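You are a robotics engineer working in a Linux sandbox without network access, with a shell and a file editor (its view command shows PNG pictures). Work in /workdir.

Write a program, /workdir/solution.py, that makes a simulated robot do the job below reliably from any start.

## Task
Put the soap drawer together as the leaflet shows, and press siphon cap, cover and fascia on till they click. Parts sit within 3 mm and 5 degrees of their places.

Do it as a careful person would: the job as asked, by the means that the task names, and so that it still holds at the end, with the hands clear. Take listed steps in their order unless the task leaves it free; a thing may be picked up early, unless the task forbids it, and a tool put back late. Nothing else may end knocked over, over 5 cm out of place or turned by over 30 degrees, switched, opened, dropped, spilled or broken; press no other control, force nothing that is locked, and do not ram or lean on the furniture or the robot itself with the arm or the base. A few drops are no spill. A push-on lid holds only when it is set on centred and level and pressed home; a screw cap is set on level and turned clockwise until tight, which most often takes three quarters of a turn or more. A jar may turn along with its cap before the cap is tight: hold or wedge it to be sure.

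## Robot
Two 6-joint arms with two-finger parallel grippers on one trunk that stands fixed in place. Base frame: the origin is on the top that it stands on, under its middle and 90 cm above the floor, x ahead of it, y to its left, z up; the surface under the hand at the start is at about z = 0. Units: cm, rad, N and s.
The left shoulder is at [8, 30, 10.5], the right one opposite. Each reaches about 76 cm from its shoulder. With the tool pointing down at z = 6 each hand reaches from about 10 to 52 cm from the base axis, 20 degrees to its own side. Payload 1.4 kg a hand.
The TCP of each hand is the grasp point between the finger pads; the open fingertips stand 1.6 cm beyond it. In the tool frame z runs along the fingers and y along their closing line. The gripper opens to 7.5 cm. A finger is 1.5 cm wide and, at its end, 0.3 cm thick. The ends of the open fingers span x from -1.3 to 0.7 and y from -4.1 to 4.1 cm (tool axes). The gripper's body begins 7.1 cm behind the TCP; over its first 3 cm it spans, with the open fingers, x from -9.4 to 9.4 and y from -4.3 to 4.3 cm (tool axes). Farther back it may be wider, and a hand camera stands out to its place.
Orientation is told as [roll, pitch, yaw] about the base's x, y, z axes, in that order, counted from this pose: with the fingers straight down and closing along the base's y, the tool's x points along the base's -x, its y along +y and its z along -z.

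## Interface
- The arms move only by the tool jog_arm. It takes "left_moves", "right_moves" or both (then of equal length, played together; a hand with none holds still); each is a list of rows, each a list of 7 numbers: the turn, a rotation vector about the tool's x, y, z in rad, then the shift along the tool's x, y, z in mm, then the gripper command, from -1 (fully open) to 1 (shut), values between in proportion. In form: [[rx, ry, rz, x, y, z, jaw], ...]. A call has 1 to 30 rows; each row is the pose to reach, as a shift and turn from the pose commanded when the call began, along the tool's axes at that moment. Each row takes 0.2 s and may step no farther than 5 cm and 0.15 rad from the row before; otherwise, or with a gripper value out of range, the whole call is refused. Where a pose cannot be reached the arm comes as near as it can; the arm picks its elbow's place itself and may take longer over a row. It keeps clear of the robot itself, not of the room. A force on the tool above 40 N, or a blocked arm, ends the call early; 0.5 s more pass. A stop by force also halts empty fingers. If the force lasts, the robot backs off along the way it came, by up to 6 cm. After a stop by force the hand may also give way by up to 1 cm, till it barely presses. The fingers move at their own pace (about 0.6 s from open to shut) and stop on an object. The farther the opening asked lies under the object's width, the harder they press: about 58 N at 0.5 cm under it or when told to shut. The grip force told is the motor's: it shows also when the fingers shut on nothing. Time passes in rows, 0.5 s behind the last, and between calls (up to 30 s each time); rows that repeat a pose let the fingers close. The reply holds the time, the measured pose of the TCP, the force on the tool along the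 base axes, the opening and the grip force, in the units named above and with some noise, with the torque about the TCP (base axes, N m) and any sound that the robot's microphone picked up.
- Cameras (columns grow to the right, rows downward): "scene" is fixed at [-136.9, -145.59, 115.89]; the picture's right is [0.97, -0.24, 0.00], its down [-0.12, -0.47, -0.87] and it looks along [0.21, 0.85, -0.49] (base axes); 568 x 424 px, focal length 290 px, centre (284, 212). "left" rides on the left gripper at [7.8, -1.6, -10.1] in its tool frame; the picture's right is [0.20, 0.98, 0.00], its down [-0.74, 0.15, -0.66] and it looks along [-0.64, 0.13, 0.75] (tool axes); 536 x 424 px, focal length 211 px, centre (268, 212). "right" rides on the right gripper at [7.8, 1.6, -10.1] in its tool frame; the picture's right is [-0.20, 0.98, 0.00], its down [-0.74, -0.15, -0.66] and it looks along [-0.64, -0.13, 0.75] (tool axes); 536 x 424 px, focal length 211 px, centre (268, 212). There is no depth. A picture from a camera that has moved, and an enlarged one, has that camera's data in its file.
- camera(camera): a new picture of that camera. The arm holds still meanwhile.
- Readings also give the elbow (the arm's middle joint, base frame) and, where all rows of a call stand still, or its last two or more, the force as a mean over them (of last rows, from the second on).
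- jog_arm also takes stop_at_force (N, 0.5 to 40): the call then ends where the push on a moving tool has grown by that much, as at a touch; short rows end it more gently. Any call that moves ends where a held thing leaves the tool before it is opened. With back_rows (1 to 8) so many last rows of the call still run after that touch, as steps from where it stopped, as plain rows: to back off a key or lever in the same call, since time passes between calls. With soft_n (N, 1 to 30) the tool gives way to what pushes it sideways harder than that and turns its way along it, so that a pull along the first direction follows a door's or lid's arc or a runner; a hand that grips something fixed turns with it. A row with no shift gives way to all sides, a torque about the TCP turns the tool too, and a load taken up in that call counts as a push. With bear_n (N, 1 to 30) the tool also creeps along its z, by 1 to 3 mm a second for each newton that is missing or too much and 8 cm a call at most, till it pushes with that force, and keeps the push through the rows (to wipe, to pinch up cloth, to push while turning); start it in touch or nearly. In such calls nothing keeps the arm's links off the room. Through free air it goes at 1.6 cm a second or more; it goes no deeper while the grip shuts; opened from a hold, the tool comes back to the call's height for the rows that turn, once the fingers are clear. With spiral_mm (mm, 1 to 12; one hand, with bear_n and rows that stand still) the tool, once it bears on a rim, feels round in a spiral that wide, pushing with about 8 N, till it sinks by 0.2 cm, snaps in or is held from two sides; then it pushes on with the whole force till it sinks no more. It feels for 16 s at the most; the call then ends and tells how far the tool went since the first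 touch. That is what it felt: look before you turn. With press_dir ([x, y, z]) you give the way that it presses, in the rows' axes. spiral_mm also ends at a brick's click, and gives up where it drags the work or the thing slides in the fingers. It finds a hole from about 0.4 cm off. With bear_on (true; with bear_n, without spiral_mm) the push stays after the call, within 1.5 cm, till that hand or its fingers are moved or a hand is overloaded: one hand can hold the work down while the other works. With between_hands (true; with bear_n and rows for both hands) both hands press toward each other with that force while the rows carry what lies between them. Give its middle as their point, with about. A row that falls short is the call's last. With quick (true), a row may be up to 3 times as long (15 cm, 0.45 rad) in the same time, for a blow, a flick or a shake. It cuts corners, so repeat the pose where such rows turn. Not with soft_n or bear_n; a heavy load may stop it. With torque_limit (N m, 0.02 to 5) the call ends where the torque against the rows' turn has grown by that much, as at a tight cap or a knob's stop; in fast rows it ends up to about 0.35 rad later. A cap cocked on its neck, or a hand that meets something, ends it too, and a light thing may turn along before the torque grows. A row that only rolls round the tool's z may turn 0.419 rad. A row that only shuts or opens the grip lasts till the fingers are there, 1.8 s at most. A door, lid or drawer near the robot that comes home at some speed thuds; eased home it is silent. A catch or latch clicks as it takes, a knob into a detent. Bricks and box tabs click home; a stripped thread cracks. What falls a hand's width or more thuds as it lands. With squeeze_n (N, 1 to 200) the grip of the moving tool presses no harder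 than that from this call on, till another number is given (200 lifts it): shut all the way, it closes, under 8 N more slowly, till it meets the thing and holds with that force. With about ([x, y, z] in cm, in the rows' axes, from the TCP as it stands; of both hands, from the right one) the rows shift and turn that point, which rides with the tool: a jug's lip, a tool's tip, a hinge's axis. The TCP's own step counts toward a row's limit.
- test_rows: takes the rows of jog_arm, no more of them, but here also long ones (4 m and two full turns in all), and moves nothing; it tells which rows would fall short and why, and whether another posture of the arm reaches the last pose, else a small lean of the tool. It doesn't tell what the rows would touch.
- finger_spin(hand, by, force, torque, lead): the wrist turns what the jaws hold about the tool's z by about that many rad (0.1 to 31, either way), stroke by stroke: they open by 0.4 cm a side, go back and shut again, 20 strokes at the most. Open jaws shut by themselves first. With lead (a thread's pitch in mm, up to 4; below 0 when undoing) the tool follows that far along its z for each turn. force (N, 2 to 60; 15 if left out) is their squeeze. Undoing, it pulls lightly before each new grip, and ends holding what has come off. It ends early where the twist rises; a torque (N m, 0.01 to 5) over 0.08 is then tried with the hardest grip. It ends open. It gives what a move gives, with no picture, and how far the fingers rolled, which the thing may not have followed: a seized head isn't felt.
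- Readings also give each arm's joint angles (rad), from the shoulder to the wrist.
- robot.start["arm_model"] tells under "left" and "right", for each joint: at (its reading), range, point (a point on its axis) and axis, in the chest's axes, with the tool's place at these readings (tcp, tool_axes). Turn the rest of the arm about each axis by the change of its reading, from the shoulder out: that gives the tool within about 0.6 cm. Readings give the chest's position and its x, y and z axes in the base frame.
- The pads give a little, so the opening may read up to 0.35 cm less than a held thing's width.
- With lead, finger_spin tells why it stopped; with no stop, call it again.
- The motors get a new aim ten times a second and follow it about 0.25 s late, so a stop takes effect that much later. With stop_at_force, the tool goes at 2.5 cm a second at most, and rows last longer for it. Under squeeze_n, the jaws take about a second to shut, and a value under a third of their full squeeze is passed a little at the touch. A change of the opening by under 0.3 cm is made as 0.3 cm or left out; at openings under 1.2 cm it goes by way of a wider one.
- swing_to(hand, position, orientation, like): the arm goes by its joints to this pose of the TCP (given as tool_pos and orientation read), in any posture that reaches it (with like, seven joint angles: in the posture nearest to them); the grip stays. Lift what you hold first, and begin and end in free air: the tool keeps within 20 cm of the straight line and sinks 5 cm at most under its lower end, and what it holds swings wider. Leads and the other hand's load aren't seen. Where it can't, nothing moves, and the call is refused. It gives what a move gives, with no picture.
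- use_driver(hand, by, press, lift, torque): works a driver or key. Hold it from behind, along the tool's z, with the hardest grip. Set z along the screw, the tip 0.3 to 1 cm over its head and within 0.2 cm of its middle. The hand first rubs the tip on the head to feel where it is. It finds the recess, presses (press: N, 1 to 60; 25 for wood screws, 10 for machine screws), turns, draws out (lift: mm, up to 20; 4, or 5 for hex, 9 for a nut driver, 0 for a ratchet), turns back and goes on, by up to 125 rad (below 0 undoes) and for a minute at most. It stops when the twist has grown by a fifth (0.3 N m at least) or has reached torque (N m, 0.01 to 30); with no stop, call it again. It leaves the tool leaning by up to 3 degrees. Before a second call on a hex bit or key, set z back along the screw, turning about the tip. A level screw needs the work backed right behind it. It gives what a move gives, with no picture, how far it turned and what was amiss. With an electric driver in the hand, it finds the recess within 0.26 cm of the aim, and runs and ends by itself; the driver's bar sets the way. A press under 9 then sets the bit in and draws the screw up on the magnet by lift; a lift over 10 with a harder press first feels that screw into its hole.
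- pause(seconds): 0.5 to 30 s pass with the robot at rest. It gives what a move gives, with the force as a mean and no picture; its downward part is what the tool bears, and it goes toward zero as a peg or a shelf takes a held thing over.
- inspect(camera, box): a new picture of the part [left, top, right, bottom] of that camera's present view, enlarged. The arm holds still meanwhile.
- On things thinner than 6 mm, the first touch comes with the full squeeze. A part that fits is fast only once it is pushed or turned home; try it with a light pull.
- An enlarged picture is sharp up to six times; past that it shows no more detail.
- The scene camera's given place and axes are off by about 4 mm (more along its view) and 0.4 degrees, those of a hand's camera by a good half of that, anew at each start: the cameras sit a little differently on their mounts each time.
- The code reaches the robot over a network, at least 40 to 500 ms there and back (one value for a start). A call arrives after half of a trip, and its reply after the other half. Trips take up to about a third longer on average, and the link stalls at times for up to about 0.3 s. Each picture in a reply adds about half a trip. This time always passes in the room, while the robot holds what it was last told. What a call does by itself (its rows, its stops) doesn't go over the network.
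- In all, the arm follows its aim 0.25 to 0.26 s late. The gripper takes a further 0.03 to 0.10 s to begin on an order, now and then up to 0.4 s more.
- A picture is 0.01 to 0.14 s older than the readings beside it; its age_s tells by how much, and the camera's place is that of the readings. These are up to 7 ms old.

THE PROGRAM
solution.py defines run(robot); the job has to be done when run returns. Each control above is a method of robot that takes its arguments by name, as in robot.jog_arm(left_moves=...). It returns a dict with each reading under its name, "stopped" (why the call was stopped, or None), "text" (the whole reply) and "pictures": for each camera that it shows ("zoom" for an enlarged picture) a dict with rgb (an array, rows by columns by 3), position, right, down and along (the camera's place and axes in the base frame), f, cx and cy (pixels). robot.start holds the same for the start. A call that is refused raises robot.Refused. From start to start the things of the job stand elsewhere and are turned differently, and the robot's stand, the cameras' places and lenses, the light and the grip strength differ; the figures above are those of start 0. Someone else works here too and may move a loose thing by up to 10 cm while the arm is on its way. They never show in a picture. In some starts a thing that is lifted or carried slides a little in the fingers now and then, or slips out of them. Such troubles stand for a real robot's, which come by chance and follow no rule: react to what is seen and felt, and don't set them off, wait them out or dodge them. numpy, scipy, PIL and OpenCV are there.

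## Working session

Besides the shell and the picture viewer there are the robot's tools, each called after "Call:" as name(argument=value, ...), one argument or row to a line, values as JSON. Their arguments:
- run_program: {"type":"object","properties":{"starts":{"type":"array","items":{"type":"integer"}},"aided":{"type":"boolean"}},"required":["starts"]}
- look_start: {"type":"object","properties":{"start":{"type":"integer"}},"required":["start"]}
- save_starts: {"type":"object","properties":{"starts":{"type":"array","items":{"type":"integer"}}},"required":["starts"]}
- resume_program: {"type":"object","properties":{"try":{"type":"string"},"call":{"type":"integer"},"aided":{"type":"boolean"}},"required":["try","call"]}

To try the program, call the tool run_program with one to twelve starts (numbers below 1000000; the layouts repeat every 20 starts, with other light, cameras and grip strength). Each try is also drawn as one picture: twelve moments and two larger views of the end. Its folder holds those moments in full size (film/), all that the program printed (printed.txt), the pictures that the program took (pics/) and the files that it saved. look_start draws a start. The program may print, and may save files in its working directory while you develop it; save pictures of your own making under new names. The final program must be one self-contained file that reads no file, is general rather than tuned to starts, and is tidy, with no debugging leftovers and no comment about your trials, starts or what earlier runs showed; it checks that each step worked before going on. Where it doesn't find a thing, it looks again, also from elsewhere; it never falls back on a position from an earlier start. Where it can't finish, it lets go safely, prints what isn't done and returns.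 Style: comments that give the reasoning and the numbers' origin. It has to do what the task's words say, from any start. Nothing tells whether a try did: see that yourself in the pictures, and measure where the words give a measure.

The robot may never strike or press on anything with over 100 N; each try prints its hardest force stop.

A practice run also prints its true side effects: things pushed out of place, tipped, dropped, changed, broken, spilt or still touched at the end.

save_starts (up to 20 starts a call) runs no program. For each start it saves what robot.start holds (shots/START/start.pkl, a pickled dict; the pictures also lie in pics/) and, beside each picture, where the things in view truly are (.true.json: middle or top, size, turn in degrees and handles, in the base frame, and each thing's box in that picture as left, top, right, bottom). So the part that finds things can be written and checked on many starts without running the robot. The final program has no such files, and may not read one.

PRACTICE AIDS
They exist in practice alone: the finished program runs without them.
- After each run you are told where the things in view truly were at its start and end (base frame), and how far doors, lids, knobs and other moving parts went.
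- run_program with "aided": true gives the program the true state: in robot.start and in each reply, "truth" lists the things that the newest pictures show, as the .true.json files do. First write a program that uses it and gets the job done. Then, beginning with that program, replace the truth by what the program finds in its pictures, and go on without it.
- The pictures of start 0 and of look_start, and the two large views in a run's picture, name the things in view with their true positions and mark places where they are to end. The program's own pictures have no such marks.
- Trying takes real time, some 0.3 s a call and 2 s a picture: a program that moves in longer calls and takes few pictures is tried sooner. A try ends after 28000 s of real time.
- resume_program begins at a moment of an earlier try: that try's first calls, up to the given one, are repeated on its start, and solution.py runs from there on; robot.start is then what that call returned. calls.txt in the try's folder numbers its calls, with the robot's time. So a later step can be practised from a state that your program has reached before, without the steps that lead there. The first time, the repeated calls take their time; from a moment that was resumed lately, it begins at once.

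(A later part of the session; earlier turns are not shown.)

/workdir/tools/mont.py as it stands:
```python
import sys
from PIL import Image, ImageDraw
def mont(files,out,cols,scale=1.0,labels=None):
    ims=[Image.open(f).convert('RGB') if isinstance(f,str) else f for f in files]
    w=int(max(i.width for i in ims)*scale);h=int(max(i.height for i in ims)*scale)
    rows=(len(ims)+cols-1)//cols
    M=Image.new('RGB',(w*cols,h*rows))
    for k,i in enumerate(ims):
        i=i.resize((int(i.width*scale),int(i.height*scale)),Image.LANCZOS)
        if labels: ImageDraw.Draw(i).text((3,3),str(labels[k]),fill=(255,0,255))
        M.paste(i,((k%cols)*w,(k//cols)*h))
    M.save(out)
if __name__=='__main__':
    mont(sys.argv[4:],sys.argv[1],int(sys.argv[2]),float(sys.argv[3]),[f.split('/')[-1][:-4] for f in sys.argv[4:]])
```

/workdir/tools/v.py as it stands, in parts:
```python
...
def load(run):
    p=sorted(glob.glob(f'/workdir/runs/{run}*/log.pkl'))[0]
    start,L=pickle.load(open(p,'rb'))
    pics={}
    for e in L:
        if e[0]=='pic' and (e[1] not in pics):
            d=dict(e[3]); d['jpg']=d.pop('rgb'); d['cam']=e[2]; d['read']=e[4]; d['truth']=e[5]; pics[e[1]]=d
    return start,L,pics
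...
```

View /workdir/view/a.png

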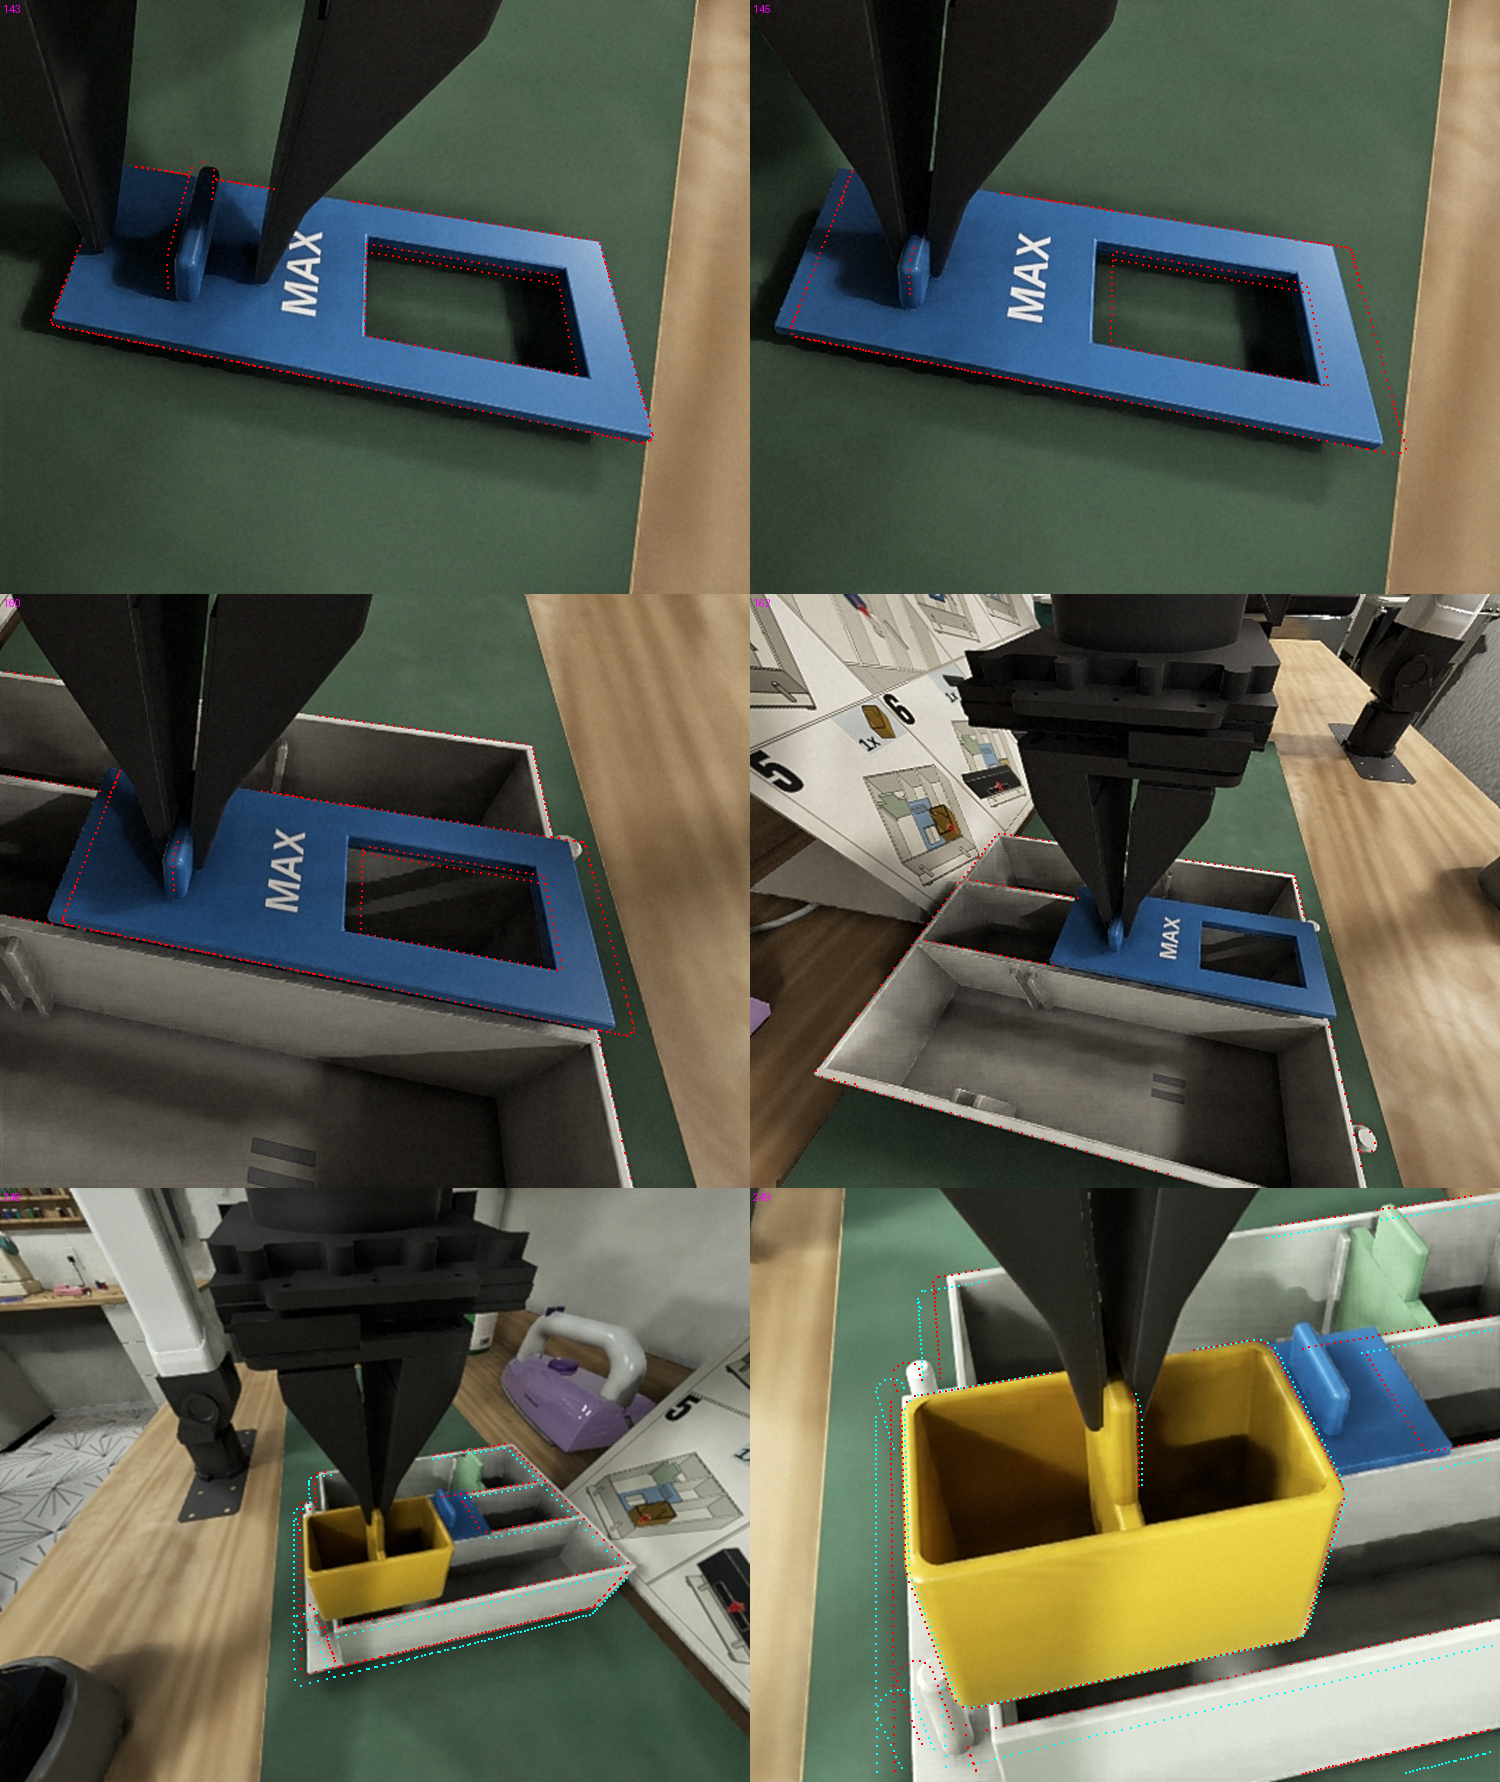

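```bash
cd /workdir && awk '/PLAN drawer/,/FAIL/' runs/012_start3/dbg.txt | grep -E "^\[" | cut -c1-220 | tail -24; grep -E "drawer fascia \[" runs/012_start3/dbg.txt | head -12 | cut -c1-200;  tail -32 runs/012_start3/calls.txt | cut -c1-150
```

```text
[282] PLAN drawer fascia 0 left [-0.    0.05  6.6   2.22  2.22  0.  ]
[285]     fit drawer fascia [285] f=348 share 0.00 n 3 moved mm [-5.48  0.13 -0.02] deg [ 0.   -0.   -3.41]
[286] FAIL drawer fascia Traceback (most recent call last):
[47]     fit drawer fascia [44] f=211 share 0.56 n 30 moved mm [-2.28  4.61 -0.09] deg [0.03 0.02 0.83]
[47]     fit drawer fascia [44] f=211 share 0.56 n 29 moved mm [-8.22  4.5  -0.09] deg [0.03 0.02 9.81]
[47]     fit drawer fascia [44] f=211 share 0.57 n 29 moved mm [ 3.75  4.76 -0.09] deg [ 0.04  0.   -8.14]
[47]     fit drawer fascia [44] f=211 share 0.00 n 14 moved mm [ 7.75 -1.84 -0.01] deg [  0.01   0.03 -17.01]
[48]     fit drawer fascia [48] f=1047 share 0.46 n 143 moved mm [ 0.24  2.33 -2.49] deg [-0.03 -0.46  0.55]
[49]     fit drawer fascia [49] f=1047 share 0.42 n 138 moved mm [ 0.11  2.12 -2.27] deg [-0.04 -0.44  0.54]
[52]     fit drawer fascia [51] f=211 share 0.43 n 10 moved mm [ 10.69 -10.84   0.04] deg [-0.   -0.    4.72]
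[52]     fit drawer fascia [51] f=211 share 0.44 n 11 moved mm [10.23 -7.03  0.05] deg [-0.01 -0.   -1.92]
[52]     fit drawer fascia [51] f=211 share 0.45 n 11 moved mm [ 5.   -6.06  0.03] deg [ 0.   -0.   -9.74]
[52]     fit drawer fascia [51] f=211 share 0.51 n 10 moved mm [ 6.26 -8.8   0.02] deg [ 0.   -0.   -1.61]
[53]     fit drawer fascia [53] f=951 share 0.21 n 39 moved mm [13.38  6.    0.06] deg [-0.04 -0.01 12.05]
[54]     fit drawer fascia [54] f=983 share 0.29 n 44 moved mm [1.54 3.76 0.  ] deg [-0.03 -0.    2.08]
263 316.4 s inspect
264 317.9 s jog_arm
265 318.1 s inspect
266 319.9 s jog_arm
267 320.1 s inspect
268 321.4 s jog_arm
269 321.6 s inspect
270 323.2 s jog_arm
271 323.4 s inspect
272 325.1 s jog_arm
273 325.3 s inspect
274 333.1 s jog_arm
275 336.6 s jog_arm
276 339.4 s jog_arm
277 339.6 s inspect
278 342.5 s jog_arm
279 344.5 s jog_arm
280 345.8 s jog_arm
281 352.6 s jog_arm
282 353.6 s jog_arm
283 354.9 s jog_arm
284 360.5 s jog_arm
285 360.8 s inspect
286 361.2 s camera
287 363.0 s jog_arm
288 363.2 s camera
289 364.9 s jog_arm
290 365.1 s camera
291 370.6 s jog_arm
292 370.9 s camera
293 372.6 s jog_arm
294 372.8 s camera
```

```bash
cd /workdir && grep -E "^\[" runs/012_start3/dbg.txt | grep -v " fit " | cut -c1-200 | awk -F'[][]' '$2<60 || $2>245' ; python3 tools/v.py 012_start3 4 0.75 44 49 51 251 255 257 259 261 273 277 285 286 raw
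```

```text
[28] left offsets [ 0.   -2.91  3.52  1.34 -1.48 -2.89] mount [0. 0. 0.] tub [26.86  9.43  0.9   0.    0.    0.03]
[42] right offsets [-0.    1.69 -0.1   1.78 -0.69  1.7 ] mount [0. 0. 0.] tub [27.73  9.58  0.9   0.    0.    0.02]
[57] tub [27.73  9.58  0.9 ] 1.2629877287896056
[57] siphon cap [32.53 34.2   0.9 ] -0.49016215890973264
[57] liquid gate [22.59 37.03  0.9 ] 0.8870519748802922
[57] bleach insert [ 29.33 -13.6    0.9 ] 0.9889529629110408
[57] softener cover [ 28.46 -21.26   0.9 ] 0.8622929362766033
[57] drawer fascia [28.47 48.3   0.9 ] 0.7378344720077046
[59] PLAN siphon cap 0 left [-0.27  0.    4.41  0.    2.94  0.  ]
[249] FAIL bleach insert Traceback (most recent call last):
[279]   ! jog_arm {'stop_at_force': 6} stopped in row 6 (left hand): the force on the tool changed by as much as was asked; the commanded pose now lies on the row's line, as far along as the tool got
[282] PLAN drawer fascia 0 left [-0.    0.05  6.6   2.22  2.22  0.  ]
[286] FAIL drawer fascia Traceback (most recent call last):Traceback (most recent call last):
  File "/workdir/tools/v.py", line 40, in <module>
    ims.append(draw(pics[i],its,sc,gs))
                    ~~~~^^^
KeyError: 255
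```

View /workdir/view/a.png

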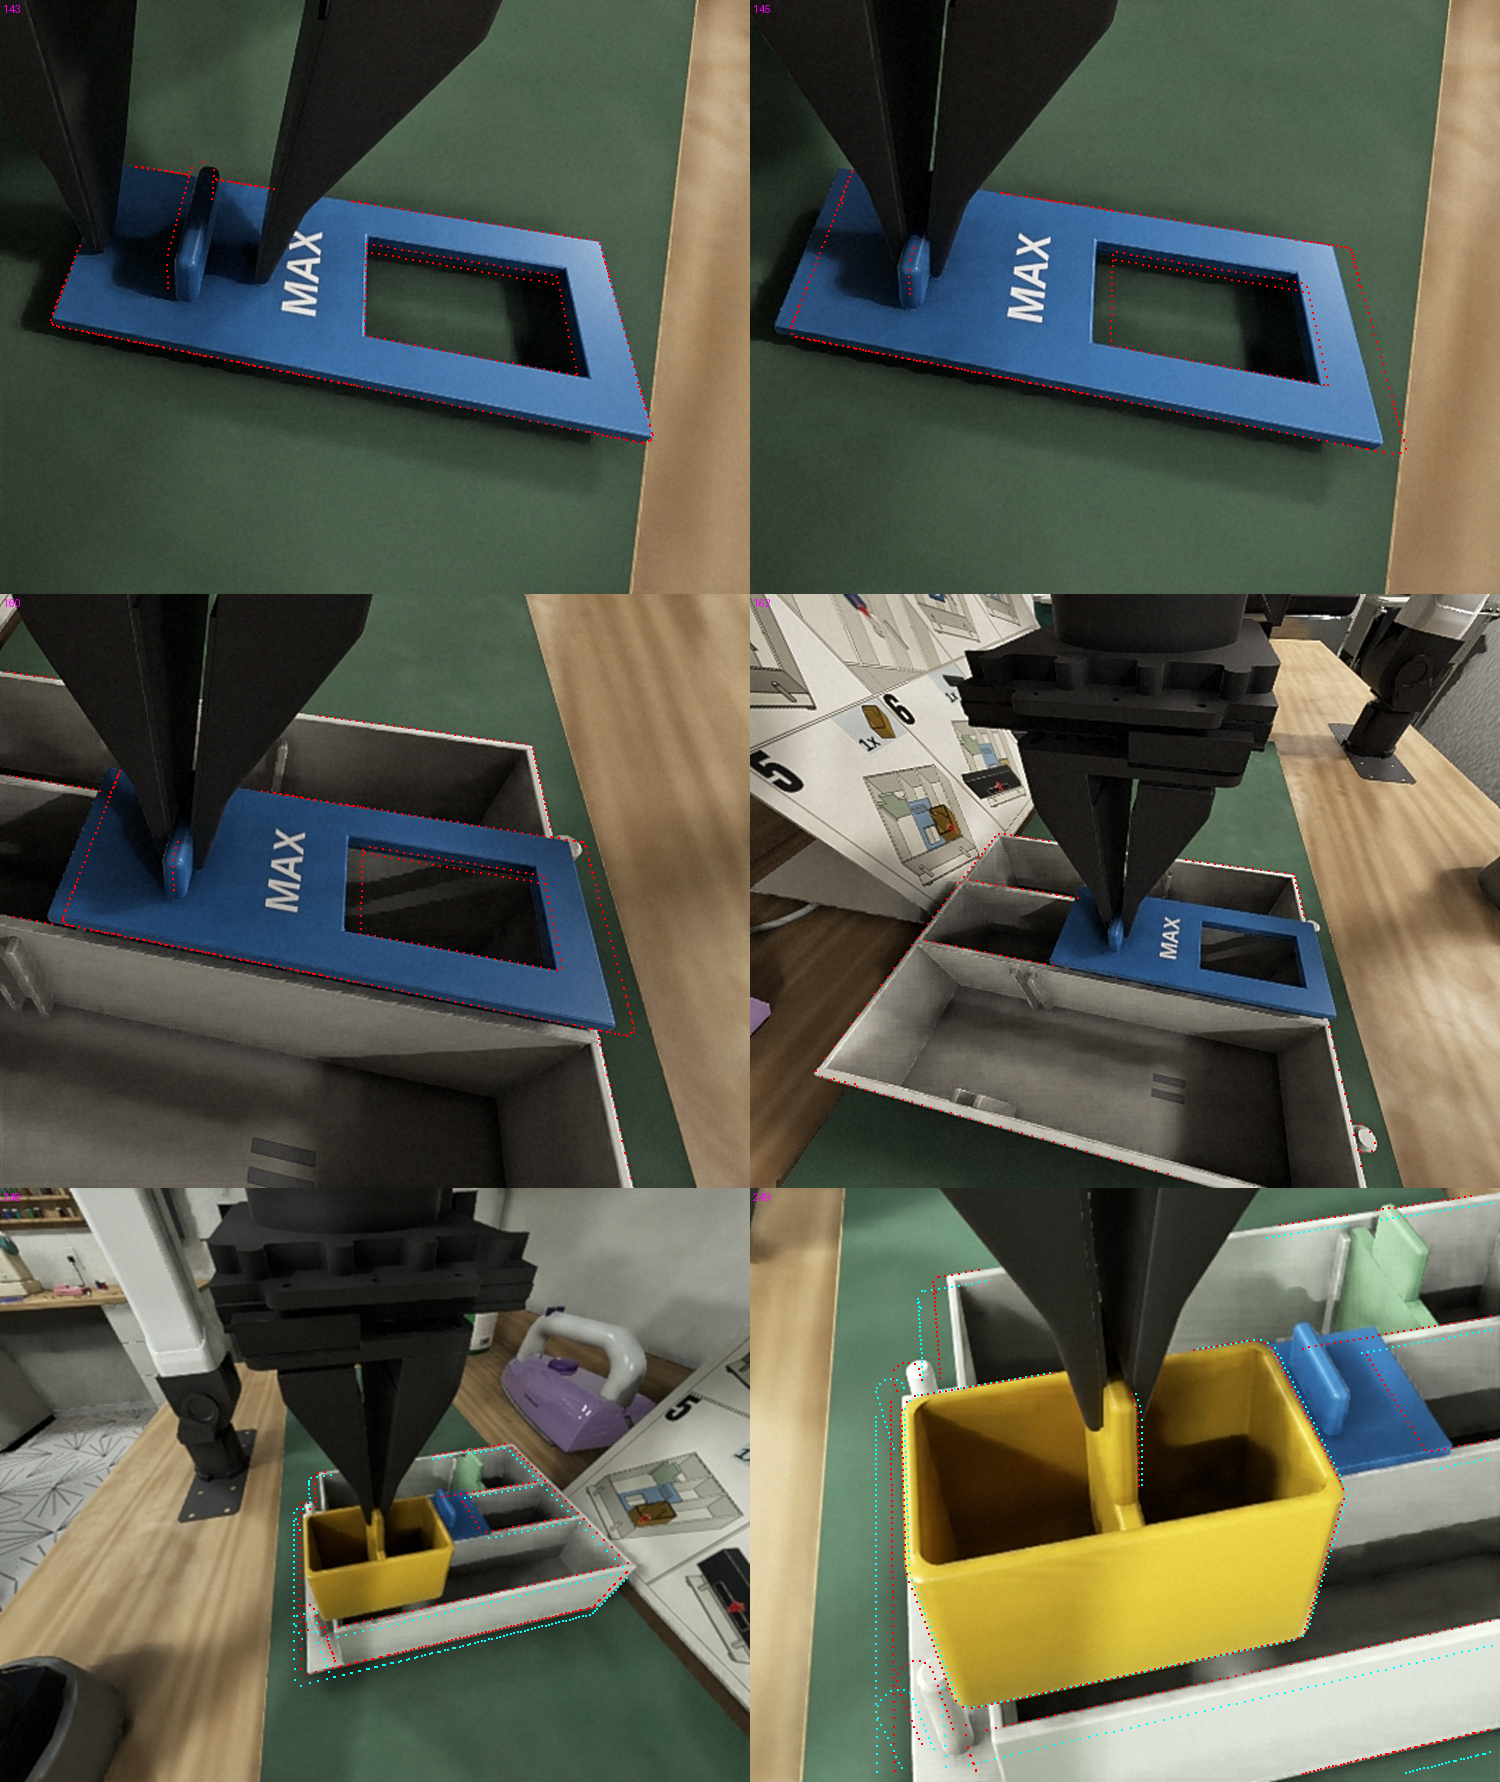

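```bash
cd /workdir && awk '/PLAN drawer/,/END/' runs/012_start2/dbg.txt | grep -E "^\[" | grep -v " fit " | cut -c1-190 | tail -14; grep -E "PRESS siphon|snap" runs/012_start[23]/dbg.txt | grep "\[" | cut -c1-200; python3 - <<'E'
import pickle,numpy as np
s=pickle.load(open('/workdir/shots/1/start.pkl','rb'))
m=s['arm_model']['left']
for k in m: print(k,np.round(m[k],3).tolist())
E
```

```text
[357] FINE drawer fascia mm [ 0.78 -0.25 54.74] deg [-0.14 -0.19  0.2 ] F [-0.9, 0.8, -1.1] true [24.5, 16.1, 11.0] y0 t1 [34.3, 16.1, 4.1] y0 t0
[360] FINE drawer fascia mm [ 0.75 -0.27 54.94] deg [-0.11 -0.26  0.24] F [-0.4, -0.2, -0.1] true [24.5, 16.1, 11.0] y0 t1 [34.3, 16.1, 4.1] y0 t0
[362]   ! jog_arm {'stop_at_force': 8} stopped in row 4 (left hand): the force on the tool changed by as much as was asked; the commanded pose now lies on the row's line, as far along as the
[364] DOWN drawer fascia mm [ 0.17 -0.29 53.96] deg [-1.03 -0.65  0.17] F [-0.1, -0.2, -0.4] true [24.4, 16.1, 10.8] y0 t1 [34.3, 16.1, 4.1] y0 t0
[365]   ! jog_arm {'stop_at_force': 10} stopped in row 21 (left hand): the force on the tool changed by as much as was asked; the commanded pose now lies on the row's line, as far along as t
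[365] time_s: 342.5
[367] PRESS drawer fascia mm [-0.64 -0.36  8.76] deg [-1.14 -0.15  0.17] F [-1.4, -0.4, 2.2] true [24.3, 16.1, 6.3] y0 t1 [34.3, 16.1, 4.1] y0 t0
[368]   ! jog_arm {'stop_at_force': 20} stopped in row 11 (left hand): the force on the tool changed by as much as was asked; the commanded pose now lies on the row's line, as far along as t
[368] time_s: 345.6
[370] PRESS drawer fascia mm [-0.55 -0.41  8.84] deg [-1.16 -0.72  0.01] F [-1.9, 1.3, 1.3] true [24.3, 16.2, 6.3] y0 t1 [34.3, 16.1, 4.1] y0 t0
[371] time_s: 349.2
[373] PRESS drawer fascia mm [-0.09 -1.18  8.28] deg [-1.89 -2.09  0.12] F [-1.4, -2.2, 24.2] true [24.3, 16.2, 6.2] y0 t2 [34.3, 16.1, 4.0] y0 t0
[374] relaxed [-1.5, -1.1, 19.3]
[377] END [24.3, 16.1, 6.0] y0 t0 [34.4, 16.1, 4.1] y0 t0
runs/012_start2/dbg.txt:[100] PRESS siphon cap mm [-0.21 -2.88  4.76] deg [-3.38 -0.59  0.36] F [-1.9, 0.6, -0.9] true [34.8, 15.4, 4.9] y-6 t4 [34.3, 16.0, 4.1] y0 t0
runs/012_start2/dbg.txt:[101]   ! jog_arm {'stop_at_force': 20} heard: snap
runs/012_start2/dbg.txt:[103] PRESS siphon cap mm [-0.2  -2.87  2.52] deg [-3.73 -0.46 -0.08] F [-0.2, -0.6, 15.7] true [34.8, 15.4, 4.5] y-7 t4 [34.3, 16.0, 4.0] y0 t0
runs/012_start3/dbg.txt:[102] PRESS siphon cap mm [0.33 0.32 1.94] deg [ 0.93  0.31 -0.02] F [2.5, -2.0, 1.3] true [29.0, 8.2, 4.6] y-34 t1 [28.5, 8.9, 4.1] y1 t0
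runs/012_start3/dbg.txt:[103]   ! jog_arm {'stop_at_force': 20} heard: snap
runs/012_start3/dbg.txt:[105] PRESS siphon cap mm [0.61 0.19 0.81] deg [ 0.18 -0.27 -0.14] F [-0.3, 0.2, 14.1] true [29.0, 8.2, 4.5] y-34 t0 [28.5, 8.9, 4.1] y1 t0
runs/012_start3/dbg.txt:[161]   ! jog_arm {'stop_at_force': 30} heard: snap
at [0.006, 0.448, 0.0, 1.329, 1.383, 1.566, 0.007]
range [[-2.583, 3.019], [-1.536, 2.059], [0.0, 0.0], [0.035, 3.054], [-1.536, 1.536], [0.035, 3.107], [-2.059, 2.059]]
point [[6.0, 30.0, -4.09], [8.0, 29.98, 0.0], [8.0, 29.98, 0.0], [19.42, 29.91, 23.8], [44.63, 29.75, 24.69], [48.45, 29.72, 17.22], [44.44, 29.73, 13.76]]
axis [[0.0, 0.0, -1.0], [0.006, 1.0, 0.0], [0.0, 0.0, 0.0], [0.006, 1.0, 0.0], [0.006, 1.0, 0.0], [1.0, -0.006, -0.018], [0.018, 0.005, 1.0]]Traceback (most recent call last):
  File "<stdin>", line 4, in <module>
    return _wrapfunc(a, 'round', decimals=decimals, out=out)
    return _wrapit(obj, method, *args, **kwds)
    result = getattr(arr, method)(*args, **kwds)
numpy._core._exceptions._UFuncOutputCastingError: Cannot cast ufunc 'multiply' output from dtype('float64') to dtype('bool') with casting rule 'same_kind'
```

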